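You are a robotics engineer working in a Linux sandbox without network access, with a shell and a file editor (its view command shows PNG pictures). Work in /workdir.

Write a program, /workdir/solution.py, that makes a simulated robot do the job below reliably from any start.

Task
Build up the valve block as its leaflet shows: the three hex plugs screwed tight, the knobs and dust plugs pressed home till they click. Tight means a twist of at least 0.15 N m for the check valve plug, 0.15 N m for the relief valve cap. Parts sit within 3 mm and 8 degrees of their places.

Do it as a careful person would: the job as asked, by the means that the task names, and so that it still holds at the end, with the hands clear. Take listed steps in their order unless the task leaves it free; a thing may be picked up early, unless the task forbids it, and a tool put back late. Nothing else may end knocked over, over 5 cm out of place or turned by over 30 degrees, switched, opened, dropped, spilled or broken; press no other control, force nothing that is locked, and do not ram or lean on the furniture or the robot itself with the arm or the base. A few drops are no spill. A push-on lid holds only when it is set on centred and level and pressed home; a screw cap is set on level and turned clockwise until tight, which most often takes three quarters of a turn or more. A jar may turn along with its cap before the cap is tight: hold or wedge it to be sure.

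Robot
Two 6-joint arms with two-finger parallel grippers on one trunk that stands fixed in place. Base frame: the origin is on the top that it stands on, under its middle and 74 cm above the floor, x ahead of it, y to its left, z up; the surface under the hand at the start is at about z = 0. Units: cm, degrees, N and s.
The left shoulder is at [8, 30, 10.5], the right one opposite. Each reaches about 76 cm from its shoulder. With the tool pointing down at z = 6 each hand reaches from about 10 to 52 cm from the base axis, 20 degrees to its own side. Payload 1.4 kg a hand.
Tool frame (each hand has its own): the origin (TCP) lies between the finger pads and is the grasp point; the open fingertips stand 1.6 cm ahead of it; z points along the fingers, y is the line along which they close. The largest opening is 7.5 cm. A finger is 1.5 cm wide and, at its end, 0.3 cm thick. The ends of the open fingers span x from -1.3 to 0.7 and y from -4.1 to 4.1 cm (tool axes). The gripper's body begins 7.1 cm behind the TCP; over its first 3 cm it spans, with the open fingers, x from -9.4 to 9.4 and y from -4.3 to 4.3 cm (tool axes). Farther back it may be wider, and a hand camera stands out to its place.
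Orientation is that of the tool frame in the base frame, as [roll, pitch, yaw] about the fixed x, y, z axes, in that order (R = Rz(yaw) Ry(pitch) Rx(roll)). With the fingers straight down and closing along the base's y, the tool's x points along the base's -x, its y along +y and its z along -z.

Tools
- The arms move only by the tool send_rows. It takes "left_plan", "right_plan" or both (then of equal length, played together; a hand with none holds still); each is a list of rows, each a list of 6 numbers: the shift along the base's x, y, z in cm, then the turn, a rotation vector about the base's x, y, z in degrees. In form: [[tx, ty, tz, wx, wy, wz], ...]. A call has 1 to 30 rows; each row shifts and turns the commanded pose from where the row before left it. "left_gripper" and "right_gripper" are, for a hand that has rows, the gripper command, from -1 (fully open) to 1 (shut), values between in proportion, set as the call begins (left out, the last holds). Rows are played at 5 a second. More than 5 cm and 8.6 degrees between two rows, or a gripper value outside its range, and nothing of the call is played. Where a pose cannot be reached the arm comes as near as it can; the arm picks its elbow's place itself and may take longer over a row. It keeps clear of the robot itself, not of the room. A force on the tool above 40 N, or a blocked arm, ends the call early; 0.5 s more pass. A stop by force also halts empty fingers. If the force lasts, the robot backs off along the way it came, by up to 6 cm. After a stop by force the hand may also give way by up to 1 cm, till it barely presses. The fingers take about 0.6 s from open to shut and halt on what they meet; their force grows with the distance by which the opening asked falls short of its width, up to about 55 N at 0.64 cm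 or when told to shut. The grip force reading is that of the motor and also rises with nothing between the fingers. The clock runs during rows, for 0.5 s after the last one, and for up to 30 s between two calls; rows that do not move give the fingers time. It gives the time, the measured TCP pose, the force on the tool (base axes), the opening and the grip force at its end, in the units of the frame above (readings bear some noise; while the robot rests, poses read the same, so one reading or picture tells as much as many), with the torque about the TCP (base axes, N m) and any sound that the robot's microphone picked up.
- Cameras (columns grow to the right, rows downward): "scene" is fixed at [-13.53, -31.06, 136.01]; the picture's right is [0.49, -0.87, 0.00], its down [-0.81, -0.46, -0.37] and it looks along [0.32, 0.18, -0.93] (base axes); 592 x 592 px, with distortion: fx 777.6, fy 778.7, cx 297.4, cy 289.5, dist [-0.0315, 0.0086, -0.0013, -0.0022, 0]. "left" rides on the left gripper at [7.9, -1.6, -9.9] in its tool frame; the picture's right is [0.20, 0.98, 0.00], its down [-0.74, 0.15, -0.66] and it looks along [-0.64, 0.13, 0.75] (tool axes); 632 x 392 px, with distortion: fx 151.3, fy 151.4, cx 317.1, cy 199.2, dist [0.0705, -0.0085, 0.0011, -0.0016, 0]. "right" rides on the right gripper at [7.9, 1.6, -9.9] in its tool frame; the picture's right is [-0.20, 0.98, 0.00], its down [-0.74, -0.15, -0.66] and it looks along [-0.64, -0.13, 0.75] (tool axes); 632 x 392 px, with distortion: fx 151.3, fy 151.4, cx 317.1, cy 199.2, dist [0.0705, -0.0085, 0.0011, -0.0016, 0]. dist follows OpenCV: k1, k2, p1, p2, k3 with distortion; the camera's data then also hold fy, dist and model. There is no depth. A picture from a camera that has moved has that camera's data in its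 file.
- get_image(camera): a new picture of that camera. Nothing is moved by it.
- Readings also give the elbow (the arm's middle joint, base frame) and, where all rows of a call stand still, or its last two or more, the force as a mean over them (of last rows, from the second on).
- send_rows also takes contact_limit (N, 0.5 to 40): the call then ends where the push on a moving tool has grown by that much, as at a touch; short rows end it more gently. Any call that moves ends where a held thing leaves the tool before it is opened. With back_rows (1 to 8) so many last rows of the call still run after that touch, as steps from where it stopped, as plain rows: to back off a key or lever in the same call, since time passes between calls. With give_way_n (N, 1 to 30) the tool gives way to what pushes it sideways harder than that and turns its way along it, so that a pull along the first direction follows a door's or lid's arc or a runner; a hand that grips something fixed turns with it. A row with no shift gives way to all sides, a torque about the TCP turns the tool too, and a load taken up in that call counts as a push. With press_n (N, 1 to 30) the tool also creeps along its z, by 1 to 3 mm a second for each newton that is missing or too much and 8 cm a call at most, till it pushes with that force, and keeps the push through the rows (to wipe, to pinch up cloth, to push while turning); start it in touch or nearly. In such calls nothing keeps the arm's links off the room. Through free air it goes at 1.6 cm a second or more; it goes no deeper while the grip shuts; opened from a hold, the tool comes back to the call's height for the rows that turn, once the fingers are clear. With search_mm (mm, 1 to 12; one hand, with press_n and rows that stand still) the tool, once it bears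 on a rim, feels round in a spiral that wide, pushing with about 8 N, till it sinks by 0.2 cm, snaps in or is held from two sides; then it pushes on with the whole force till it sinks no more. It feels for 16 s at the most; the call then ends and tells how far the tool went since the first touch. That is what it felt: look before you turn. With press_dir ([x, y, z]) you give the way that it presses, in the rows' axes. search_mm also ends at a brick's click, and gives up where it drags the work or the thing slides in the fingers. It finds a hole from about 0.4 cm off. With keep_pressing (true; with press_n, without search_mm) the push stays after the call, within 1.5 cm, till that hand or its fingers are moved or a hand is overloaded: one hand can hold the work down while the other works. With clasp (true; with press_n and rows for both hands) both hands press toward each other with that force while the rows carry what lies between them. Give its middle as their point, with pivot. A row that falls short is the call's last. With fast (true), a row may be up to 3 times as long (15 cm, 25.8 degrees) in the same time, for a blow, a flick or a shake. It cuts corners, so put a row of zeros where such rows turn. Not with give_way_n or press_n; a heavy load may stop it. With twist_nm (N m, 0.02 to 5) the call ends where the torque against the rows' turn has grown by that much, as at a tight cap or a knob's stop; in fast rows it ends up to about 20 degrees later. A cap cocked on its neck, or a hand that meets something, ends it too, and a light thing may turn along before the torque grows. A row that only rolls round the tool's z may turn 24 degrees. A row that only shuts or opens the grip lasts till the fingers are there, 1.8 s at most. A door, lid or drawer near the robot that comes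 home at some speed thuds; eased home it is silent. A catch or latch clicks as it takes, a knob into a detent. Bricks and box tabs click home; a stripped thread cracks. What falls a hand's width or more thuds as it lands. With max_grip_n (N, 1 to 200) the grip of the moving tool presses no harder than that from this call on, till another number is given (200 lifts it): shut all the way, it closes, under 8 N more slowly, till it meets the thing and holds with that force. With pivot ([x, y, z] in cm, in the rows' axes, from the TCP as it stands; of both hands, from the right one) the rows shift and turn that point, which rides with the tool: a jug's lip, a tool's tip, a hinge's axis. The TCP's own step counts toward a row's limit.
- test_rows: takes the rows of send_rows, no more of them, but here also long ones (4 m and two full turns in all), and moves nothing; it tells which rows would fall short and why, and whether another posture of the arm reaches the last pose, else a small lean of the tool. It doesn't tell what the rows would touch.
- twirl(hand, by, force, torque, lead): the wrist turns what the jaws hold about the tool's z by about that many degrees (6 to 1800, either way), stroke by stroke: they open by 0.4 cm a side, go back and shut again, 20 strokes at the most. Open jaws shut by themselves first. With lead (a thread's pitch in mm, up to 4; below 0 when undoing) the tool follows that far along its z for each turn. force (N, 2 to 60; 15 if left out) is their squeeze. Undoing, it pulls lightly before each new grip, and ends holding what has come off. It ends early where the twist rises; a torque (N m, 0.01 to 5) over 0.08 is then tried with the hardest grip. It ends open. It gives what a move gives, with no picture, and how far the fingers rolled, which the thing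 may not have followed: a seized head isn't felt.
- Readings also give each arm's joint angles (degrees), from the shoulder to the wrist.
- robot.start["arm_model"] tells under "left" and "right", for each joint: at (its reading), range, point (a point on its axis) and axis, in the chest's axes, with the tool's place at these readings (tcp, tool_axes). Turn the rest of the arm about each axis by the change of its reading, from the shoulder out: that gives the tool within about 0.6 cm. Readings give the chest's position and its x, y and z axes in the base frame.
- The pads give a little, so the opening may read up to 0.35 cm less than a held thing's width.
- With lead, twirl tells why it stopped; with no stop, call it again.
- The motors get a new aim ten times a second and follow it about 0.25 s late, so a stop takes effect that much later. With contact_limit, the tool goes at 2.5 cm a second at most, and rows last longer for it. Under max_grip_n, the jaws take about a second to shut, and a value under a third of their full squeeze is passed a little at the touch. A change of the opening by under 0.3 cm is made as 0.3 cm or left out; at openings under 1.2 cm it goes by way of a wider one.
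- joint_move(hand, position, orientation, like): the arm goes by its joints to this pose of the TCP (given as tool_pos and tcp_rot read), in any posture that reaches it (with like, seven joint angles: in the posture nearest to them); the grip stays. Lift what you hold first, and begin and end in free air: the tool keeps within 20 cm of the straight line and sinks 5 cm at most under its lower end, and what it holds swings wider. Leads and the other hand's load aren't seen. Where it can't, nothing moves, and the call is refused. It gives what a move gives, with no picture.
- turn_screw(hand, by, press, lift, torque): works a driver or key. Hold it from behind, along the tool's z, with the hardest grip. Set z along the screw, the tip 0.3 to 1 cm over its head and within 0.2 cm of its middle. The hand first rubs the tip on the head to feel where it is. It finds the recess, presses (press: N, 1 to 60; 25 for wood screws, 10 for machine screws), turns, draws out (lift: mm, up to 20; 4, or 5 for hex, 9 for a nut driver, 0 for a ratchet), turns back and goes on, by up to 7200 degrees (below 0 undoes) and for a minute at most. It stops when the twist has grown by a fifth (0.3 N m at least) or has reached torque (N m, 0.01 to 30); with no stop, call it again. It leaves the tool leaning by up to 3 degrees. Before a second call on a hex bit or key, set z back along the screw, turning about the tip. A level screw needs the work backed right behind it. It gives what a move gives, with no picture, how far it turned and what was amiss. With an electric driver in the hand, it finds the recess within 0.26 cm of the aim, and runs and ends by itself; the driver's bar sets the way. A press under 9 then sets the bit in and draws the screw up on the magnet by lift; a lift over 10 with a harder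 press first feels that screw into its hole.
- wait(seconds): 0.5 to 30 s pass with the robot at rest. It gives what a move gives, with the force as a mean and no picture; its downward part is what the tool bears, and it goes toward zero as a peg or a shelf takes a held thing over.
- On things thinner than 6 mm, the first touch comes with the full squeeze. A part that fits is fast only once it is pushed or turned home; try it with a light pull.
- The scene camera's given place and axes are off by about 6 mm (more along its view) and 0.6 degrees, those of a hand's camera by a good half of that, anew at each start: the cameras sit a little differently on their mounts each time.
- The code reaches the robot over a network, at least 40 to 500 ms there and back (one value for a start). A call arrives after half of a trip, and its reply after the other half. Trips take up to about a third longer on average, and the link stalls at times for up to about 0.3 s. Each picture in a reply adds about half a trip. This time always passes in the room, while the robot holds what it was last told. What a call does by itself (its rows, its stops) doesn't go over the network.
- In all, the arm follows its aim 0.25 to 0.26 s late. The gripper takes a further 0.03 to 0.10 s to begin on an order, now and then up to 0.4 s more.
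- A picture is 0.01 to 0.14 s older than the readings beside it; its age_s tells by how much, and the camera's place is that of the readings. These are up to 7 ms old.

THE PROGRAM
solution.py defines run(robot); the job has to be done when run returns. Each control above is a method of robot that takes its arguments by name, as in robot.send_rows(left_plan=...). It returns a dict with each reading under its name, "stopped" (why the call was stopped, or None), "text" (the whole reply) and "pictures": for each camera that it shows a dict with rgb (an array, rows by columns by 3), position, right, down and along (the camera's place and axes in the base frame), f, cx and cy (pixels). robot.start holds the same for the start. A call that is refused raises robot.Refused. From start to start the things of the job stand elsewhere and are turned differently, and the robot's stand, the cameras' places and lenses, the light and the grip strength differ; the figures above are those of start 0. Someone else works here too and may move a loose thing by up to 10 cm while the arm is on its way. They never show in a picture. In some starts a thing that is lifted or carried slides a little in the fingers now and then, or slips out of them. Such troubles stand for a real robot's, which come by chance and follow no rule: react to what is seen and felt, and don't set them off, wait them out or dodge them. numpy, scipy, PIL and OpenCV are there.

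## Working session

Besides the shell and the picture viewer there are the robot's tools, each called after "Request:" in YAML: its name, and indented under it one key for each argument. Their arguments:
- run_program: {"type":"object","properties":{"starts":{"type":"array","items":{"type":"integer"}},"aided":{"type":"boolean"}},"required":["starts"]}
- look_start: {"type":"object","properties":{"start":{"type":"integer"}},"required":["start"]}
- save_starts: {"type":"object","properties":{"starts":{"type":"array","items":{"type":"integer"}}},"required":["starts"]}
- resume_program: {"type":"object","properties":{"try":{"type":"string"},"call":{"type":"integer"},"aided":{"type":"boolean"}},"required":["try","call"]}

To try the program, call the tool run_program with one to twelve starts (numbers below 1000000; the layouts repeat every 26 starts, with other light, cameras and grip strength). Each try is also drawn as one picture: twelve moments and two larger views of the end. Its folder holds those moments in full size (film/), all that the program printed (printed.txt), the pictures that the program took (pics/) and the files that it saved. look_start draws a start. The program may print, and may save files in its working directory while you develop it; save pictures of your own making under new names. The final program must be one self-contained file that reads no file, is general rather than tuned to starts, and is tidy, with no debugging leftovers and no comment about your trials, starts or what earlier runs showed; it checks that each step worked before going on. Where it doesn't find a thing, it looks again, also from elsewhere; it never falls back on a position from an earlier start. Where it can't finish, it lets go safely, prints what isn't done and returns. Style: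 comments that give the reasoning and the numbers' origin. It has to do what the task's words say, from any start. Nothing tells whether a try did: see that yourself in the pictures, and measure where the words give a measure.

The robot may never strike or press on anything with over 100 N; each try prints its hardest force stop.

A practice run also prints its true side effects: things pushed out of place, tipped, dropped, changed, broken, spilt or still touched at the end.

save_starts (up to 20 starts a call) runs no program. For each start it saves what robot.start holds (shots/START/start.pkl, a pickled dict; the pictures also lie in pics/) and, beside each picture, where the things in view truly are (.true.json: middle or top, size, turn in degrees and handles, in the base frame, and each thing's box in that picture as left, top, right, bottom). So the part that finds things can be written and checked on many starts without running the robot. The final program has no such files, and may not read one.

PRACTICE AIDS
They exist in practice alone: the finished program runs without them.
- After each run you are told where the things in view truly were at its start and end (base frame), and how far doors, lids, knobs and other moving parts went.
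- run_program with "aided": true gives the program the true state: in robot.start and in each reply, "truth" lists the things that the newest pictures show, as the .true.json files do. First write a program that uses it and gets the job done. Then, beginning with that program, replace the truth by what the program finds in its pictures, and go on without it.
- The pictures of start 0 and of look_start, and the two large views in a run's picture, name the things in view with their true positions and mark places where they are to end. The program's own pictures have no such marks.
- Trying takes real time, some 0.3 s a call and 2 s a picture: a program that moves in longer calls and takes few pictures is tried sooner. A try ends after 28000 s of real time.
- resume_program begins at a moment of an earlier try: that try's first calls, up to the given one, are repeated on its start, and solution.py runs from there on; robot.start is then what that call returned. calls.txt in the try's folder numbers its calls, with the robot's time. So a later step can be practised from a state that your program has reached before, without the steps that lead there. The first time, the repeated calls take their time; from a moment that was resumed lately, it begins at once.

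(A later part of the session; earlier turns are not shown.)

```bash
cd /workdir; cat src/80_job.py src/60_look.py
```

```text
# ---------------------------------------------------------------------------------------------
# The job
# ---------------------------------------------------------------------------------------------


class Seat:
    """Where a part goes. Heights are those of the part's lower end over the block's top.

    A part that misses its hole stops at the rim, one that is commanded to the aim and gets
    below enough is in, and rest is where it ends up. Readings of a touch are 0.2 cm too deep.
    """

    def __init__(self, block, kind, bore, rim, aim, enough, rest):
        self.block, self.kind, self.bore = block, kind, bore
        self.rim, self.aim, self.enough, self.rest = rim, aim, enough, rest
        self.drops = rest < -2  # the part falls down its bore once it is let go
        self.filled = self.done = False

    def point(self, height):
        return self.block.point(self.bore) + height * UP

    def part(self, height=None):
        height = self.rest if height is None else height
        return Part(self.kind, self.point(height + self.kind.length / 2))


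# The leaflet's steps 2 to 9: part, bores, and the heights rim, aim, enough and rest.
LEAFLET = [
    (POPPET, [RELIEF_BORE], -0.5, -1.2, -0.8, -5.9),
    (BALL, CHECK_BORES, -0.2, -0.55, -0.2, -4.95),
    (RELIEF_SPRING, [RELIEF_BORE], -SEAT, -1.6, -1.1, -4.05),
    (CHECK_SPRING, CHECK_BORES, -SEAT, -1.45, -1.05, -3.4),
    (RELIEF_RING, [RELIEF_BORE], 0.2, 0.2, 0.8, -0.42),
    (CHECK_RING, CHECK_BORES, 0.2, 0.2, 0.8, -0.42),
    (RELIEF_CAP, [RELIEF_BORE], 0.05, -1.2, -0.55, -1.3),
    (CHECK_PLUG, CHECK_BORES, 0.05, -1.2, -0.55, -1.3),
    (RETURN_SPRING, SPOOL_BORES, 0.0, -1.1, -0.7, -5.9),
    (SPOOL, SPOOL_BORES, 0.0, -3.2, -0.7, -3.65),
    (KNOB, SPOOL_BORES, 4.05, 3.1, 3.45, 2.85),
    (DUST_PLUGS["red"], [PORTS["red"]], 0.0, -1.0, -0.6, -1.0),
    (DUST_PLUGS["blue"], [PORTS["blue"]], 0.0, -1.0, -0.6, -1.0)]
SCREWED = (RELIEF_CAP, CHECK_PLUG)
CLICKED = (KNOB, *DUST_PLUGS.values())
# The depth and the radius of the opening through which each coloured part drops.
MOUTHS = {POPPET: (SEAT, 1.24), RELIEF_SPRING: (SEAT, 1.24), CHECK_SPRING: (SEAT, 1.04),
          RETURN_SPRING: (0.0, 0.81)}

# Where to try when a part misses its hole, along the tool's x and y. Holes take a part from
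# about 0.15 cm off, and the pads tell its y better than the camera tells its x.
HOPS = [(0, 0), (0.2, 0), (-0.2, 0), (0, 0.18), (0, -0.18), (0.4, 0), (-0.4, 0),
        (0.2, 0.2), (-0.2, -0.2), (0.2, -0.2), (-0.2, 0.2)]


class Job(Handler):
    """Builds the parts in, one seat after the other."""

    def __init__(self, robot):
        super().__init__(robot)
        self.seats = []

    def hover(self, arm, seat):
        """Holds the part over its seat; gives the tool's axes."""
        axes, joints = self.put_poses(arm, arm.load, seat, 2.0)
        i = self.first_reachable(arm, joints, range(len(joints)))
        if i is None:
            raise Trouble(f"the {seat.kind.name} cannot be brought to its seat in this grip")
        self.travel(arm, joints[i, 1], rest=1)
        arm.slide(seat.point(max(seat.rim, 0) + 1.2) - axes[i] @ arm.load.at(0), axes[i],
                  speed=5.0, rest=4)
        view = self.align(arm, arm.load.posed(*arm.pose()).at(0))
        if seat.kind.colour != "steel":  # it may have slid in the fingers on the way
            found = self.finder.in_hand(arm, view, 0.85)
            if found.match > 0.45 and norm(found.centre - arm.load.centre) > 0.25:
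                arm.load = found
        return axes[i]

    def lower(self, arm, seat):
        """Lowers the held part into its hole, trying round about where it meets the rim."""
        axes, end = self.hover(arm, seat), arm.load.at(0)
        side = unit(axes[:, 1] * [1, 1, 0])

        def pose(height, hop):
            return seat.point(height) - axes @ end + np.array(hop) @ [np.cross(side, UP), side]

        depth = max(seat.aim, seat.rim - 1.2)
        for hop in HOPS:
            arm.slide(pose(seat.rim + 0.6, hop), axes, speed=4.0, rest=2, free=False)
            arm.slide(pose(seat.rim + 0.25, hop), axes, speed=3.0, rest=3)
            arm.settle(pose(seat.rim + 0.25, hop), axes, 0.05, end, 0.2)
            arm.slide(pose(depth, hop), axes, speed=2.5, rest=3, free=False)
            lag = self.height(arm) - depth
            if lag > 0.25 and arm.force[2] < 3.5:  # the joints stick; nothing is in the way
                arm.slide(pose(depth - lag + 0.1, hop), axes, speed=2.5, rest=3, free=False)
            # What is to drop down its bore must hang free, or it has only slid in the fingers.
            if self.height(arm) < seat.enough and not (seat.drops and arm.force[2] > 4.5):
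                if seat.aim < depth - 0.1:
                    arm.slide(pose(seat.aim, hop), axes, speed=3.0, rest=3, free=False)
                return
        raise Trouble(f"the {seat.kind.name} does not go in")

    @staticmethod
    def height(arm):
        return arm.load.posed(*arm.pose()).at(0)[2] - TOP

    def over(self, point, headings, opening):
        """The arm and the heading, of these, with which the fingers reach a point on the block."""
        options = []
        for arm in self.able:
            joints, gaps = self.usable(arm, np.tile(point + 0.2 * UP, (len(headings), 1)),
                                       aimed(headings), opening, self.room.fitted, 2.3)
            costs = awkward(arm, joints[:, 0]) + np.arange(len(headings)) / 8 + 0.7 * arm.folded
            i = self.first_reachable(arm, joints, [i for i in costs.argsort() if gaps[i] > 0])
            if i is not None:
                options.append((costs[i], arm, headings[i], joints[i, 1]))
        if not options:
            raise Trouble("no hand reaches that place on the block")
        _, arm, heading, joints = min(options, key=lambda option: option[0])
        self.travel(arm, joints, opening)
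        return arm, aimed(heading)

    def ring_offset(self, arm, seat):
        """How far off its seat an O-ring seems to lie, if the hand's camera shows it at all."""
        view, home, ring = self.fitted_view(self.snap(arm)), seat.part(), seat.part()
        for starts in (np.zeros((1, 3)), 2.2 * circle(8)):
            if not ring.seen:
                ring = max((self.finder.locate([view], Part(seat.kind, home.centre + start), 1.3)
                            for start in starts), key=lambda part: part.gain)
                ring = self.finder.locate([view], self.finder.locate([view], ring), 0.3)
        return [ring.centre - home.centre] if ring.seen else []

    def centre_ring(self, arm, seat):
        """Tells whether an O-ring lies flat in its seat; one that rides on the rim is wiped in.

        Such a ring is raised and off to one side. From one side the two may cancel, so it is
        looked at from two. Then the fingers shut just over the block's top, along the line on
        which it is off, till they are as far apart as it is wide, and it drops in.
        """
        width, middle = 2 * seat.kind.radius, seat.point(TIP + 0.2)
        for _ in range(7):
            offsets = self.ring_offset(arm, seat)
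            behind = np.degrees(np.arctan2(*arm.pose()[1][1::-1, 0]))
            arm, _ = self.over(middle, behind + np.array([0, 30, -30, 60, -60, 90, -90]), WIDE)
            offsets += self.ring_offset(arm, seat)
            if not offsets:
                return False
            if norm(offsets).max() < 0.2:  # a seated one measures up to 0.15 cm off
                return True
            way, far = unit(np.mean(offsets, 0)), norm(offsets).max()
            point = middle + way * max(far - 1.4, 0)
            heading = np.degrees(np.arctan2(way[1], way[0])) + np.array(
                [side + swing for swing in (0, 15, -15, 30, -30) for side in (90, -90)])
            arm, axes = self.over(point, heading, min(width + 2 * far + 0.9, WIDE))
            self.align(arm, point)
            arm.slide(point + 0.4 * UP, axes, speed=5.0, rest=3)
            arm.settle(point, axes, 0.06, height=0.1)
            arm.shut(14, width - 0.1)
            self.release(arm, width + 0.6)
        raise Trouble(f"the {seat.kind.name} does not lie flat")

    def press_home(self, arm, seat):
        """Presses in steps till the click; push fits here take up to about 25 N."""
        joints = arm.joints
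        for force in (8, 14, 20, 26, 31, 35):
            arm.push(joints, force)
            if "snap" in arm.heard:
                break
        arm.follow([joints], speed=6.0, free=False)
        if "snap" not in arm.heard:
            raise Trouble(f"the {seat.kind.name} did not click")

    def tighten(self, seat):
        """Screws a plug in by strokes of whole flats; tells whether it was there to be turned."""
        kind, options = seat.kind, []
        opening, angles = 2 * kind.radius + 0.6, np.arange(-180, 181, 10)
        point = seat.point(0.85 + TIP + 0.15)  # the fingertips just over the flange
        for arm in self.able:
            outward = np.degrees(np.arctan2(*(point - arm.base)[1::-1]))
            joints, gaps = self.usable(arm, np.tile(point, (len(angles), 1)), aimed(outward + angles),
                                       opening, self.room.fitted[-1:], 1.8)
            for first, flats in product(range(len(angles)), (1, 2, 3)):
                span = slice(first, first + 6 * flats + 1)
                if first + 6 * flats < len(angles) and gaps[span].min() > 0.1:
                    options.append((awkward(arm, joints[span, 0]).max() - 2 * flats
                                    + 0.5 * arm.folded,
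                                    arm, outward + angles[span][::-1], joints[span][::-1]))
        options.sort(key=lambda option: option[0])
        for _, arm, headings, joints in options[:30]:
            if arm.can_reach([joints[0, 1], *joints[::2, 0]]):
                break
        else:
            raise Trouble(f"the {kind.name} cannot be turned")
        self.travel(arm, joints[0, 1], opening)
        self.align(arm, point)
        turned = 0
        while turned < 2000:
            arm.slide(point, aimed(headings[0]), speed=5.0, rest=3)
            arm.settle(point, aimed(headings[0]), 0.12, height=0.15)
            arm.shut(20)
            if arm.width < 0.5 * kind.width:
                self.release(arm, opening)
                return False
            if arm.reply["stopped"] or not kind.width - 0.5 < arm.width < kind.width + 0.3:
                raise Trouble(f"the fingers do not hold the {kind.name}'s head")
            for heading in headings[3::3]:
                turned += 30
                free = arm.slide(point - 0.15 * UP, aimed(heading), speed=8.0, rest=2, free=False,
                                 twist_nm=0.3)
                if (not free or abs(self.twist(arm)) > 0.22) and self.is_tight(arm):
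                    self.release(arm, opening)
                    return True
            arm.let_go(opening)
            for heading in headings[::-6][1:-1]:
                arm.slide(point, aimed(heading), speed=15.0, rest=0)
        raise Trouble(f"the {kind.name} does not get tight")

    @staticmethod
    def twist(arm):
        return arm.reply[arm.hand + "_torque"][2]

    def is_tight(self, arm):
        """Turns on gently. The wrist's friction is about 0.1 N m of what the torque reads."""
        point, axes = arm.pose()
        for angle in range(2, 21, 2):
            arm.slide(point, turn(-angle * UP) @ axes, speed=8.0, rest=3, free=False)
            if self.twist(arm) > 0.36:
                return True
        return False

    def book(self, seat, filled):
        """Notes that a seat has got its part, or has not after all."""
        seat.filled = filled
        self.room.fitted = [seat.part() for seat in self.seats if seat.filled]
        self.finder.loose[seat.kind] += -1 if filled else 1
        self.finder.share_out()

    def place(self, seat):
        """Brings a part to its seat, and lets go of it once it is in."""
        arm = self.fetch(seat)
        arm.heard = ""
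        try:
            self.lower(arm, seat)
            if seat.kind in CLICKED:
                self.press_home(arm, seat)
        except Trouble:
            if seat.kind is KNOB and arm.load is not None:
                # Its hole is somewhere underneath, and will show when it is turned over.
                arm.load.tip(-arm.load.axis)
            raise
        self.book(seat, True)
        self.release(arm, rise=4.0 if seat.kind is SPOOL else 2.5)
        return arm

    def has_dropped(self, arm, seat):
        """Whether a coloured part has gone down its bore; one that has not is loose again."""
        view, (depth, radius) = self.fitted_view(self.snap(arm)), MOUTHS[seat.kind]
        if not self.finder.sticks_out(view, seat.kind, seat.point(-depth), radius):
            return True
        stuck = self.finder.locate([view], seat.part(seat.aim), 0.6)
        stuck.perched = True
        lying = self.finder.identify([view], stuck.centre, TOP, [seat.kind]).get(seat.kind, stuck)
        part = max(stuck, lying, key=lambda part: part.gain)
        if part.match > 0.35:
            self.finder.finds.append({seat.kind: part})
        return part.match <= 0.35

    def is_in(self, seat, arm):
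        """Sees a part home that has been let go. The others were felt or heard going in."""
        if seat.kind in SCREWED:
            return self.tighten(seat)
        if seat.kind not in (*RINGS, *MOUTHS):
            return True
        arm = arm or self.over(seat.point(TIP + 0.2), HEADINGS[::3], WIDE)[0]
        return self.centre_ring(arm, seat) if seat.kind in RINGS else self.has_dropped(arm, seat)

    def fit(self, seat):
        """Builds one part in. After a trouble it goes on from where it was."""
        if not self.is_in(seat, None if seat.filled else self.place(seat)):
            self.book(seat, False)
            self.search(seat.kind, seat.point(0))
            raise Trouble(f"the {seat.kind.name} is not in its seat")
        seat.done = True

    def recover(self, seat, trouble):
        """Gets both hands empty and clear, and looks for a part that has fallen."""
        for arm in self.able:
            if arm.load is not None and isinstance(trouble, Dropped):
                place, missing = arm.load.posed(*arm.pose()).centre, self.finder.missing(seat.kind)
                self.release(arm, arm.held_width + 0.7, 1.5)
                self.search(seat.kind, place)
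                # What fell right over its bore and is nowhere else has gone into it.
                if (0 < missing == self.finder.missing(seat.kind) and seat.kind not in CLICKED
                        and norm((place - seat.point(0))[:2]) < 1.5):
                    self.book(seat, True)
            elif arm.load is not None:
                arm.rise(2.5)
                arm.correct(-arm.local)
                self.set_down(arm, seat)
            elif not arm.folded:
                self.release(arm, arm.width + 0.5)

    def persist(self, seat):
        """Tries a step till it is done, with a fresh look at everything after every third try."""
        trouble = None
        for attempt in range(10):
            try:
                if trouble is not None:
                    self.recover(seat, trouble)
                if attempt % 3 == 0 and attempt and not seat.filled:
                    self.take_stock()
                return self.fit(seat)
            except Trouble as new:
                trouble = new
        raise trouble

    def prepare(self):
        self.bearings()
        self.take_stock(self.views)
        self.seats = [Seat(self.block, kind, bore, *heights)
                      for kind, bores, *heights in LEAFLET for bore in bores]

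    def build(self):
        for seat in self.seats:
            if not seat.done:
                self.persist(seat)

    def stand_back(self):
        """Lets go of what is held, on the bench if that can be done, and folds both arms away."""
        for arm in self.arms:
            if arm.load is not None:
                with suppress(Trouble):
                    self.set_down(arm, next(seat for seat in self.seats if not seat.done))
            if arm.load is not None:
                with suppress(Trouble):
                    arm.feel(0.5, 8.0)
                self.release(arm)
        for arm in sorted(self.arms, key=lambda arm: arm.folded) * 2:
            with suppress(Trouble):
                self.travel(arm, arm.home)


def run(robot):
    job = Job(robot)
    try:
        job.prepare()
        job.build()
        print("The valve block is built up.")
    except Trouble as trouble:
        left = [seat.kind.name for seat in job.seats if not seat.done]
        print(f"Stopped, as {trouble}. Not built in: {', '.join(left) or 'any part'}.")
    finally:
        job.stand_back()
# ---------------------------------------------------------------------------------------------
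# Getting about and getting one's bearings
# ---------------------------------------------------------------------------------------------


def aimed(heading, tilt=0.0, roll=0.0):
    """Tool axes: turned about the vertical, the fingertips tilted away from the hand's camera."""
    heading, tilt, roll = (np.asarray(angle, float)[..., None] for angle in (heading, tilt, roll))
    return turn(heading * UP) @ turn(tilt * [0, -1, 0]) @ turn(roll * [1, 0, 0]) @ DOWN


class Bench:
    """The two arms in their room: how they get about, and how they find out where they are."""

    def __init__(self, robot):
        self.robot = robot
        self.arms = [Arm(robot, "left"), Arm(robot, "right")]
        self.room = Room(self.arms)
        self.sightings = []
        self.views = []
        self.able = []  # the arms that are calibrated

    @property
    def block(self):
        return self.room.block

    def travel(self, arm, goal, opening=None, rest=4):
        """Takes an arm to a posture by a clear way, with the other arm folded away.

        An arm that is held up backs off the way it came, and keeps away from there.
        """
        for other in self.arms:
            if other is not arm and not other.folded and goal is not arm.home:
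                self.travel(other, other.home, rest=1)
        for _ in range(3):
            path = np.vstack([arm.joints, self.room.route(arm, goal, max(arm.width, opening or 0))])
            if arm.follow(path[1:], speed=15 if arm.load else 25, rest=rest, opening=opening):
                return
            arm.snags.append(arm.joints)
            way = np.vstack([np.linspace(*leg, 12, endpoint=False) for leg in zip(path, path[1:])])
            away = length(way, arm.joints)
            back = way[:away.argmin() + 1][::-1]
            arm.follow(back[:1 + (length(back, arm.joints) < 7).sum()], speed=10, free=False)
            if length(goal, arm.snags[-1]) < 4:
                break
        raise Trouble(f"the {arm.hand} arm did not get there")

    def view_from(self, arm, goal):
        """A picture from that posture or, if the arm cannot get there, from where it is."""
        with suppress(Trouble):
            self.travel(arm, goal, WIDE)
        return self.snap(arm)

    def snap(self, arm):
        """A hand's picture, with what its own hand and the rest of the robot hide in it."""
        return self.furnish(arm.picture())

    def furnish(self, view):
        view.hidden = hand_mask(view.arm, view.opening)
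        bulks = [[column[4 * (arm is view.arm):] for column in arm.bulk()] for arm in self.arms]
        mast = [np.outer([0, 4, 8, 12, 16, 20], UP), np.array([5.6, 5.6, 3.5, 3.5, 3.5, 3.5])]
        view.bulk = [np.concatenate(column) for column in zip(mast, *bulks)]
        return view

    def lookouts(self, arm, low, high, count=500, heights=(12, 16)):
        """Random postures in free air, with the TCP over that part of the bench."""
        random = self.room.random
        points = np.c_[random.uniform(low, high, (count, 2)), random.uniform(*heights, count)]
        outward = np.degrees(np.arctan2(*(points - arm.base).T[1::-1]))
        axes = turn(outward[:, None] * UP) @ turn(random.uniform(0, 30, (count, 1)) * [0, -1, 0])
        axes = axes @ aimed(random.uniform(-105, 105, count), 0, random.uniform(-8, 8, count))
        joints, reached = arm.solve(points, axes)
        joints = joints[reached]
        return joints[self.room.clearance(arm, joints, WIDE) > 1.5] if len(joints) else joints

    def sight(self, view, reaches=(4, 2.5, 1.5), spread=(0.15, 0.4)):
        """Fits a hand's view to the block, and learns from it. None if the block is not seen."""
        fitted, agree, share = self.block.fit(view, view.hidden, reaches, spread)
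        if agree < 60 or share < 0.5:
            return None
        self.sightings.append((view.arm, view.motors, self.block.local(fitted.eye),
                               self.block.axes.T @ fitted.axes))
        return fitted

    def fitted_view(self, view):
        """A view with its camera's pose fitted to the block, if it shows enough of that."""
        arm, hidden = view.arm, view.hidden.copy()
        for part in self.room.tall() + ([arm.load.posed(*arm.pose())] if arm.load else []):
            outline = part.points(part.kind.rings + [0, 0.15]).reshape(-1, 3)
            fill_hull(hidden, view.pixel(np.maximum(outline, [-99, -99, TOP])))
        fitted, agree, share = self.block.fit(view, hidden)
        return fitted if agree >= 40 and share > 0.4 else view

    def align(self, arm, point):
        """Corrects the arm by a look at the block, for that point near the hand."""
        view = self.snap(arm)
        fitted = self.fitted_view(view)
        arm.correct(fitted.eye + fitted.axes @ view.axes.T @ (point - view.eye) - point)
        return fitted

    def find_mount(self, arm):
        views = []
        for opening in (WIDE, 0.0, 2.8):
            arm.hold(5, opening)
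            views.append(arm.picture())
        fit_mount(arm, views)

    def calibrate_arm(self, arm):
        """Looks at the block from six unlike postures and fits the joints' offsets to that."""
        middle = self.block.origin[:2]
        postures = self.lookouts(arm, middle - [16, 22], middle + [12, 22], 900)
        hidden = hand_mask(arm, WIDE)
        worth = np.array([self.block.in_sight(view, hidden).sum()
                          / max(norm(view.eye - self.block.origin), 17) ** 2
                          for view in map(arm.view_from, postures)])
        if (worth > 0.2).sum() < 6:
            return False
        postures = postures[worth >= max(0.2, np.sort(worth)[-40:][0])]
        visited, good = [arm.joints], 0
        for _ in range(12):
            apart = np.min([norm((postures - joints) * [1, 1, 1, 1, 1, 0.4])
                            for joints in visited], axis=0)
            goal = postures[apart.argmax() if good else apart.argmin() if len(visited) == 1
                            else self.room.random.integers(len(postures))]
            visited.append(goal)
            view = self.view_from(arm, goal)
            self.views.append(view)
            if not (good and self.sight(view, (7, 5, 3, 2, 1.5), (0.5, 1.0))):
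                found = spot_block(view, hidden)
                if found is None:
                    continue
                block, fitted = found
                self.sightings.append((arm, view.motors, block.local(fitted.eye),
                                       block.axes.T @ fitted.axes))
            calibrate(self.arms, self.block, self.sightings)
            good += 1
            if good == 6:
                break
        return good >= 3

    def find_block(self):
        """The block, roughly: from the pictures at hand, or else by looking about."""
        found = spot_block(View(self.robot.start["pictures"]["scene"]))
        for attempt in range(16):
            if found:
                return found[0]
            arm = self.arms[attempt % 2]
            postures = self.lookouts(arm, [14, -40], [30, 40], 200)
            target = [26, (0, -10, 10, -25, -20, 25, 30, -35)[attempt // 2], TOP]
            hidden = hand_mask(arm, WIDE)
            probe = Block(*target[:2], 0)
            worth = [probe.in_sight(view, hidden).sum() / max(norm(view.eye - target), 24) ** 2
                     for view in map(arm.view_from, postures)]
            found = spot_block(self.view_from(arm, postures[np.argmax(worth)]), hidden)
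        raise Trouble("the block was not found")

    def bearings(self):
        for arm in self.arms:
            self.find_mount(arm)
        self.room.block = self.find_block()
        for arm in sorted(self.arms, key=lambda arm: norm(arm.base - self.block.origin)):
            if self.calibrate_arm(arm):
                self.able.append(arm)
        for view in self.views:
            view.eye, view.axes = view.arm.camera(view.motors + view.arm.offsets)
        for arm in self.able:
            arm.tint = bench_tint([view for view in self.views if view.arm is arm], self.block)
        self.views = [view for view in self.views if view.arm in self.able]
        for view in self.views:
            view.cache.clear()

    def ground_seen(self, view, hidden, cells):
        """Which cells of the bench a view shows from near enough and steeply enough."""
        way = cells - view.eye
        good = view.holds(cells, 12) & (norm(way) < 33) & (-way[:, 2] > 0.55 * norm(way))
        good &= lookup(hidden, view.pixel(cells)) == 0
        for share in (0.3, 0.65, 1.0):  # the block may be in the way
            point = cells - way * share * (TOP - cells[:, 2:]) / -way[:, 2:]
            good &= (np.abs(self.block.local(point)[:, :2]) > BLOCK_HALF + 0.2).any(1)
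        return good

    def survey(self, middle=None, radius=np.inf, views=()):
        """Yields new views till they and the given ones show that part of the bench."""
        x, y = np.meshgrid(np.arange(2, 52, 1.5), np.arange(-47, 43, 1.5) + self.block.origin[1])
        cells = np.c_[x.ravel(), y.ravel(), np.ones(x.size)]
        cells = cells[(np.abs(self.block.local(cells)[:, :2]) > BLOCK_HALF + 0.8).any(1)]
        if middle is None:
            cells = cells[cells[:, 0] > 4]
        else:
            cells = cells[norm((cells - middle)[:, :2]) < radius]
        for arm in self.arms:
            cells = cells[norm(cells - arm.base) > 6]
        if not len(cells):
            return
        unseen = np.ones(len(cells), bool)
        hidden = {arm: hand_mask(arm, WIDE, 8) for arm in self.able}
        for view in views:
            unseen &= ~self.ground_seen(view, hidden[view.arm], cells)
        nearest = np.array([norm(cells - arm.base) for arm in self.able]).argmin(0)
        for arm in sorted(self.able, key=lambda arm: -norm(arm.joints - arm.home)):
            own = nearest == self.able.index(arm)
            if (own & unseen).sum() < 3:
                continue
            postures = self.lookouts(arm, cells[own, :2].min(0) - 10, cells[own, :2].max(0) + 10,
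                                     800)
            sees = np.array([self.ground_seen(arm.view_from(joints), hidden[arm], cells)
                             for joints in postures]).reshape(-1, len(cells))
            while (gain := (sees & unseen & own).sum(1)).max(initial=0) >= 3:
                best = (gain / (norm(postures - arm.joints) + 300)).argmax()
                view = self.view_from(arm, postures[best])
                unseen &= ~(self.ground_seen(view, hidden[arm], cells) | sees[best])
                yield view

    def look_at(self, part, unlike=()):
        """A near view of a part from a free posture, if possible from another side than these."""
        level, grey = self.room.level(part.centre), part.kind.colour in GREYS
        probes = part.centre + np.vstack([np.zeros(3), part.kind.radius * circle(6)])
        options = []
        for arm in self.able:
            hidden = hand_mask(arm, WIDE, 6)
            for joints in self.lookouts(arm, part.centre[:2] - 14, part.centre[:2] + 14, 300,
                                        (level + 5, 14)):
                view = arm.view_from(joints)
                view.hidden, view.bulk = hidden, ((), ())
                way = view.eye - part.centre
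                if view.holds(probes, 25).all():
                    clear = 1 - self.room.unclear(view, probes, level, grey).mean()
                    fresh = min([0.8] + [norm(unit(way) - unit(other.eye - part.centre))
                                         for other in unlike])
                    options.append((clear ** 3 * (0.3 + fresh) / max(norm(way), 15), arm, joints))
        if not options:
            raise Trouble(f"there is no view of the {part.kind.name}")
        return self.view_from(*max(options, key=lambda option: option[0])[1:])
```

```bash
cd /workdir; cat dev/lib.py dev/sum.py dev/job.py; cat build.sh res.sh; ls runs | tail -5; ls runs/032* | head -30
```

```text
import glob,sys
_src=''.join(open(f).read()+'\n\n' for f in sorted(glob.glob('/workdir/src/*.py')))
open('/workdir/dev/_all.py','w').write(_src)
from _all import *
from util import mont,pics
import pickle
np.set_printoptions(linewidth=200,suppress=True,precision=2)
def start(s): return pickle.load(open(f'/workdir/shots/{s%26}/start.pkl','rb'))
def rpy(a): return Rotation.from_euler('xyz',a,degrees=True).as_matrix()
import os
class Run:
    def __init__(s,name):
        if isinstance(name,tuple): name=f'{name[0]:03d}_start{name[1]}'
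        s.name=name; s.dir=f'/workdir/runs/{name}'; s.__dict__.update(pickle.load(open(s.dir+'/log.pkl','rb')))
        s.files=[f for f in sorted(os.listdir(s.dir+'/pics'),key=lambda f:int(f.split('_')[0])) if f.endswith('.png') and not f.startswith('000_')]
        s.picrep=[e for e in s.log if e[0]=='get_image']; s.files=s.files[len(s.files)-len(s.picrep):]
        e=s.extra
        while 'from' in e:
            d=pickle.load(open(f"/workdir/runs/{e['from'][0]}/log.pkl",'rb')); s.start=d['start']; e=d['extra']
        s.arms={h:Arm(s,h) for h in('left','right')}
        for h,t in s.extra.get('tint',{}).items(): s.arms[h].tint=t
        if 'offsets' in s.extra:
            for h,a in s.arms.items(): a.offsets=s.extra['offsets'][h]; a.mount=s.extra['mount'][h]; a.shift=s.extra.get('shift',{}).get(h,np.zeros(3))
            s.block=Block(*s.extra['block'])
        s.vd={v['number']:v for v in s.views}
    def rgb(s,n): return np.ascontiguousarray(cv2.imread(s.dir+'/pics/'+s.files[n-1])[:,:,::-1])
    def view(s,n,final=True):
        p=dict(list(s.picrep[n-1][2]['pictures'].values())[0]); p['rgb']=s.rgb(n); v=View(p); v.number=n
        if n in s.vd:
            d=s.vd[n]; v.arm=s.arms[d['hand']]; v.motors=d['motors']; v.opening=d['opening']; v.truth=d['truth']
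            v.eye,v.axes=v.arm.camera(v.motors+v.arm.offsets) if final else (d['eye'],d['axes'])
        return v
def crop(v,p,half=2.6,size=110,up=UP):
    """virtual pinhole view centred on p, world-up upright"""
    z=unit(p-v.eye); x=unit(np.cross(z,up)); y=np.cross(z,x); g=np.linspace(-half,half,size)
    P=p+g[None,:,None]*x+g[:,None,None]*y; px=v.pixel(P).astype(np.float32)
    return cv2.remap(v.rgb,px[...,0],px[...,1],cv2.INTER_CUBIC)
def things(r):
    T=[]
    for d in r.views:
        for t in (d['truth'] or []):
            if not any(t['name']==u['name'] and norm(np.array(t['centre'])-u['centre'])<1 for u in T): T.append(t)
    return T
def bench(r):
    """Bench with the run's final calibration and all views furnished"""
    b=Bench.__new__(Bench); b.arms=list(r.arms.values()); b.room=Room(b.arms); b.room.block=r.block; b.views=[]; b.able=b.arms
    for n,d in r.vd.items():
        last=[e for e in r.log[:d['call']] if 'left_tool_pos' in e[2]]
        for a in b.arms:
            if last: a.read(last[-1][2])
        b.views.append(b.furnish(r.view(n)))
    for a in b.arms: a.tint=bench_tint([v for v in b.views if v.arm is a],r.block)
    return b
RUNS=[(9,4),(9,12)]+[(10,s) for s in (26,34,41,43,45,50)]
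class _NoRobot:
    def test_rows(s,**k): return {'text':'ok'}
def snapshot(run,n,cls=None):
    import _all
    class U(pickle.Unpickler):
        def persistent_load(s,p):
            if p[0]=='robot': return _NoRobot()
            if p[0]=='kind': return next(k for k in KINDS if k.name==p[1])
            return getattr(_all,p[1])
    job,t=U(open(f'/workdir/runs/{run}/snap_{n}.pkl','rb')).load()
    return job,t
def show(patch,part,size=150):
    """picture+overlay | colour | edges"""
    im=patch.cut(patch.view.rgb).astype(np.float32); im=np.clip(im*min(150/np.median(im),2.0),0,255); e=patch.clues(part.kind)/patch.step**2
    z=lambda a:cv2.resize(np.clip(a,0,255).astype(np.uint8),(size,size),interpolation=cv2.INTER_CUBIC)
    d=cv2.resize(patch.drawing(part),(size,size),interpolation=cv2.INTER_LINEAR); ed=cv2.Canny((d*100).astype(np.uint8),60,100)>0
    a=z(im); o=a.copy(); o[ed]=(0,255,0)
    c=z(np.dstack([(e[...,0]+part.kind.faint)*255]*2+[(e[...,0]+part.kind.faint)*255*patch.known])); g=z(np.dstack([np.hypot(e[...,1],e[...,2])*255]*3))
    return [a,o,c,g]
_B={}
def scene(rn):
    if rn not in _B:
        r=Run(rn); b=bench(r); V=[v for v in b.views if v.opening>7 and v.eye[2]>14]; find_furniture(b.room,V); _B[rn]=(r,b,V,Finder(b.room))
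    return _B[rn]
import sys,glob,re
n=int(sys.argv[1]); only=[int(x) for x in sys.argv[2:]]
for d in sorted(glob.glob(f'/workdir/runs/{n:03d}_start*'),key=lambda d:int(d.split('start')[1])):
    s=int(d.split('start')[1])
    if only and s not in only: continue
    try: L=open(d+'/notes.txt').read().split('\n')
    except Exception: print(d,'no notes'); continue
    P=open(d+'/printed.txt').read().strip().split('\n')
    print(f'== {s} (L{s%26})',' | '.join(P[-3:])[-230:])
    seat='';hs=[];out=[]
    for l in L:
        m=re.match(r'\[(\d+) p(\d+) (\d+)s\]\s+(.*)',l)
        if not m: continue
        c,p,t,x=m.groups(); o=None
        if x.startswith('FIT'):
            seat=x[4:].split(']')[0].replace('valve ','').replace('check','ck').replace('relief','rel')+']'
        elif x.startswith('height'): hs.append(x.split()[1])
        elif x.startswith('lower'):
            if len(hs)>2: o='hops '+' '.join(hs)
            hs=[]
        elif x.startswith('!!'): o=x+(' hops '+' '.join(hs) if hs else ''); hs=[]
        elif x.startswith(('STOP','SEARCH','NOTE')): o=x[:90]
        elif x.startswith('set_down'): o='set_down'
        elif x.startswith('heard') and 'snap' not in x: o=x
        elif x.startswith('recheck'):
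            m=re.search(r'truth-belief \[(.*?)\] tilt (\d+)',x); r=x.split('->')[1]
            mt=re.search(r'\] t(\d+)',r)
            if r.strip().startswith('None'): o='recheck gone '+(m.group(0) if m else '')
            elif m and (max(abs(float(v)) for v in m.group(1).split())>0.55 or ('ball' not in x and min(abs(int(m.group(2))-int(mt.group(1))),abs(180-int(m.group(2))-int(mt.group(1))) if 'spring' in x or 'ring' in x else 999)>8)): o='recheck '+r[:130]
        elif x.startswith('hover'):
            m=re.search(r'w ([\d.]+) truth-belief\(tool\) \[(.*?)\] tilt (\d+)',x)
            if m and (max(abs(float(v)) for v in m.group(2).split())>0.5 or ('ball' not in seat and x.startswith('hover') and 6<int(m.group(3))<174)): o=x[:5]+' '+m.group(0)
        elif x.startswith(('fit','tighten')):
            m=re.search(r'truth \[(.*?)\] tilt (\d+)',x)
            if m:
                v=[float(v) for v in m.group(1).split()]; tl=int(m.group(2))
                if x.startswith('fit') and ('ck plug' in seat or 'cap' in seat): v[2]-=0.4
                if max(map(abs,v))>0.33 or ('ball' not in seat and 6<tl<174): o='BAD '+x[:5]+' '+m.group(0)
            m=re.search(r'-> (\d+)',x)
            if m and not 950<int(m.group(1))<1250: o=(o or '')+' turned '+m.group(1)
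        if o: out.append(f'  [{c} p{p}] {seat} '+re.sub(r'\s+',' ',o))
    lim=int(__import__('os').environ.get('LIM',14))
    print('\n'.join(out[:lim])+(f'\n  ... {len(out)-lim} more' if len(out)>lim else '')) if out else None
# ---- tracing of the real job (dev only)
def _t(p,name,lim=99):
    T=[t for t in (_STATE['truth'] or []) if name.endswith(t['name'])]
    t=min(T,key=lambda t:norm(p-t['centre'])) if T else None
    return t if t is not None and norm(p-t['centre'])<lim else None
def _s(x):
    if isinstance(x,Part): return f"<{x.kind.name} {np.round(x.centre,2)} t{tilt_of(x.axis):.0f} g{x.gain:.1f} m{x.match:.2f}>"
    if isinstance(x,Arm): return x.hand
    if isinstance(x,Seat): return f"[{x.kind.name} {x.bore[1]:+.1f}]"
    if isinstance(x,Grip): return f"grip({x.arm.hand} tilt {tilt_of(-x.axes[:,2]):.0f} op {x.opening:.1f} direct {x.direct} left {x.left:.0f} q {np.round(x.joints[0])})"
    if isinstance(x,View): return f"pic{getattr(x,'number','')}"
    if isinstance(x,Kind): return x.name
    if isinstance(x,(tuple,list)): return ' '.join(_s(y) for y in x[:6])
    if isinstance(x,np.ndarray): return str(np.round(x,2)) if x.size<=3 else ''
    return str(x)[:120]
def _trace(cls,name,after=None,before=None,quiet=False):
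    f=cls.__dict__.get(name)
    if f is None: return
    def g(self,*a,**k):
        if before: before(self,*a)
        try: r=f(self,*a,**k)
        except Trouble as e:
            if not hasattr(e,'seen'): note('  !!',name,type(e).__name__,e); e.seen=1
            raise
        x=after(self,r,*a) if after else ''
        if not quiet: note('  '+name,_s(a),'->',_s(r),'|',x if x is not None else '')
        return r
    setattr(cls,name,g)
def _vs(part):
    t=part and _t(part.centre,part.kind.name,12)
    return t and f"truth-belief {np.round(t['centre']-part.centre,2)} tilt {t['tilt']}"
def _held(job,arm,err=0):
    if arm.load is None: return ''
    p,A=arm.pose(); c=arm.load.posed(p,A).centre+err; t=_t(c,arm.load.kind.name,4)
    return f"pic{_STATE['pics']} w {arm.width} "+(f"truth-belief(tool) {np.round((t['centre']-c)@A,2)} tilt {t['tilt']}" if t else '')
_snap=Bench.snap
def _sn(self,arm):
    v=_snap(self,arm); _LASTV[0]=v; d=_VIEWS[-1]
    d.update(load=None if arm.load is None else (arm.load.kind.name,arm.load.centre.copy(),arm.load.axis.copy()),why=[f.name for f in _tb.extract_stack()[-7:-1] if f.name!='g'],
             parts=[(p.kind.name,p.centre.copy(),p.axis.copy(),p.perched) for p in self.room.parts],fitted=[(p.kind.name,p.centre.copy()) for p in self.room.fitted],seat=_STATE.get('seat'))
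    return v
Bench.snap=_sn
def _fit0(job,seat):
    _STATE['seat']=(seat.kind.name,seat.bore); note('FIT',_s(seat),'cpu',round(_time.process_time()))
    if SNAPS: save(job,_s(seat))
def _fit1(job,r,seat):
    t=_t(seat.part().centre,seat.kind.name,5); return f"pic{_STATE['pics']} "+(f"truth {np.round(t['centre']-seat.part().centre,2)} tilt {t['tilt']}" if t else 'no truth')
_trace(Job,'fit',_fit1,_fit0)
_trace(Job,'tighten',lambda j,r,seat:(j.snap(max(j.arms,key=lambda a:norm(a.joints-a.home))) and _fit1(j,r,seat)))
_trace(Job,'is_tight',lambda j,r,arm:(j.twist(arm),arm.width))
def _again(j,arm): return f' local {np.round(arm.local,2)}'
_inh=Finder.in_hand; _LASTV=[0]
_trace(Job,'hover',lambda j,r,arm,seat:_held(j,arm)+_again(j,arm))
_trace(Handler,'touch'); _trace(Job,'over'); _trace(Job,'centre_ring'); _trace(Job,'ring_offset',lambda j,r,arm,seat:_fit1(j,r,seat)); _trace(Job,'has_dropped'); _trace(Handler,'take_stock',before=lambda j,*a:note('  STOCK'),quiet=True); _trace(Handler,'examine')
_loc=Finder.locate
def _lo(f,views,part,*a):
    r=_loc(f,views,part,*a)
    if _tb.extract_stack()[-2].name in('take',): note('    look',_s(r),'shift',r and r.centre-part.centre,_vs(r))
    return r
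Finder.locate=_lo
_trace(Job,'lower'); _trace(Job,'press_home'); _trace(Job,'recover',before=lambda j,*a:note('  RECOVER'),quiet=True)
_trace(Handler,'plan_grip',quiet=True); _trace(Handler,'set_down'); _trace(Handler,'search',before=lambda j,*a:note('  SEARCH',_s(a)))
_trace(Handler,'take',lambda j,r,grip,*a:_held(j,grip.arm)); _trace(Bench,'look_at'); _trace(Bench,'travel',quiet=True); _trace(Handler,'fetch',quiet=True)
_trace(Finder,'recheck',lambda f,r,part,view:str(_vs(r or part))+(' DOUBT' if r and r.doubtful else ''))
_trace(Finder,'find_hole',lambda f,r,k,v:k.axis); _trace(Handler,'plan_rest')
_trace(Finder,'in_hand',lambda f,r,arm,*a:f"shift {np.round(r.centre-arm.load.centre,2)}")
_trace(Arm,'push',lambda a,r,*x:(a.load.posed(*a.pose()).at(0).round(2).tolist(),a.reply[a.hand+'_wrist_force'],a.reply.get('heard'),a.width))
_h=Job.height; _HC=[0]
def _hh(arm):
    r=_h(arm)
    if _HC[0]!=_STATE['calls']: note('    height',r,arm.load.posed(*arm.pose()).at(0),arm.reply[arm.hand+'_wrist_force'],arm.reply.get('heard') or '')
    _HC[0]=_STATE['calls']; return r
Job.height=staticmethod(_hh)
_send=Arm.send
def _sd(self,*a,**k):
    try: return _send(self,*a,**k)
    finally:
        r=self.reply
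        if r['stopped'] and 'torque grew' not in r['stopped'] or 'out of reach' in r['text']: note('    STOP',self.hand,r['stopped'],[l for l in r['text'].split('\n') if 'reach' in l])
        if r.get('heard'): note('    heard',r['heard'])
Arm.send=_sd
SNAPS=True
def _prep(job,r): 
    keep(job); note('block',job.block.origin,'able',[a.hand for a in job.able],'cpu',round(_time.process_time()))
    for p in job.room.parts: note('   ',_s(p))
_trace(Job,'prepare',_prep,quiet=True)
def _main(robot):
    if 'RESUME' in globals():
        job=load(robot,*RESUME); keep(job)
        try: job.build(); print('built')
        except Trouble as e: print('Not done:',e)
        job.stand_back()
    elif 'MODE' in globals(): MODE(robot)
    else: _run(robot)
#!/bin/bash
# usage: build.sh [dev/expN.py]   (no argument: final program)
cd /workdir
python - "$@" <<'P'
import glob,sys
s='\n\n'.join(open(f).read() for f in sorted(glob.glob('src/*.py')))
if len(sys.argv)>1:
    s=s.replace('def run(robot)','def _run(robot)')+'\n\n'+open('dev/harness.py').read()+'\n\n'+''.join(open(f).read()+'\n' for f in sys.argv[1:])
open('solution.py','w').write(s)
compile(s,'solution.py','exec')
P
#!/bin/bash
# usage: res.sh run call [extra.py]  (build for resume_program)
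cd /workdir; ./build.sh dev/job.py $3; echo "RESUME=('$1',$2)" >> solution.py
032_start168
032_start170
032_start171
032_start178
032_start180
runs/032_start157:
calls.txt
film
film.png
log.pkl
notes.txt
pics
printed.txt
snap_1025.pkl
snap_1035.pkl
snap_1043.pkl
snap_1080.pkl
snap_1090.pkl
snap_1098.pkl
snap_1139.pkl
snap_1148.pkl
snap_1156.pkl
snap_118.pkl
snap_1196.pkl
snap_147.pkl
snap_225.pkl
snap_251.pkl
snap_281.pkl
snap_301.pkl
snap_330.pkl
snap_373.pkl
snap_405.pkl
snap_541.pkl
snap_656.pkl
snap_66.pkl
```

```bash
cd /workdir; export OMP_NUM_THREADS=1; for s in 160 161 157 180 170; do echo == $s; ls runs/032_start$s/snap_* | sed 's/.*snap_//;s/.pkl//' | sort -n | tail -2; grep -n "plan_grip" runs/032_start$s/notes.txt | head -3 | cut -c1-200; done
```

```text
== 160
938
1006
195:[670 p96 1361s]   !! plan_grip Trouble there is no way to take the return spring
196:[670 p96 1361s]   !! plan_grip Trouble there is no way to take the return spring
202:[687 p99 1383s]   !! plan_grip Trouble there is no way to take the return spring
== 161
623
662
64:[147 p43 311s]   !! plan_grip Trouble there is no way to take the relief spring
65:[147 p43 311s]   !! plan_grip Trouble there is no way to take the relief spring
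72:[158 p47 347s]   !! plan_grip Trouble there is no way to take the relief spring
== 157
1156
1196
321:[1025 p138 1989s]   !! plan_grip Trouble there is no way to take the red dust plug
327:[1033 p141 2011s]   !! plan_grip Trouble there is no way to take the red dust plug
331:[1035 p141 2015s]   !! plan_grip Trouble there is no way to take the red dust plug
== 180
201
237
31:[73 p32 194s]   !! plan_grip Trouble there is no way to take the relief poppet
35:[75 p32 200s]   !! plan_grip Trouble there is no way to take the relief poppet
41:[82 p35 220s]   !! plan_grip Trouble there is no way to take the relief poppet
== 170
301
339
29:[81 p33 184s]   !! plan_grip Trouble there is no way to take the relief poppet
33:[91 p33 191s]   !! plan_grip Trouble there is no way to take the relief poppet
40:[101 p37 221s]   !! plan_grip Trouble there is no way to take the relief poppet
```

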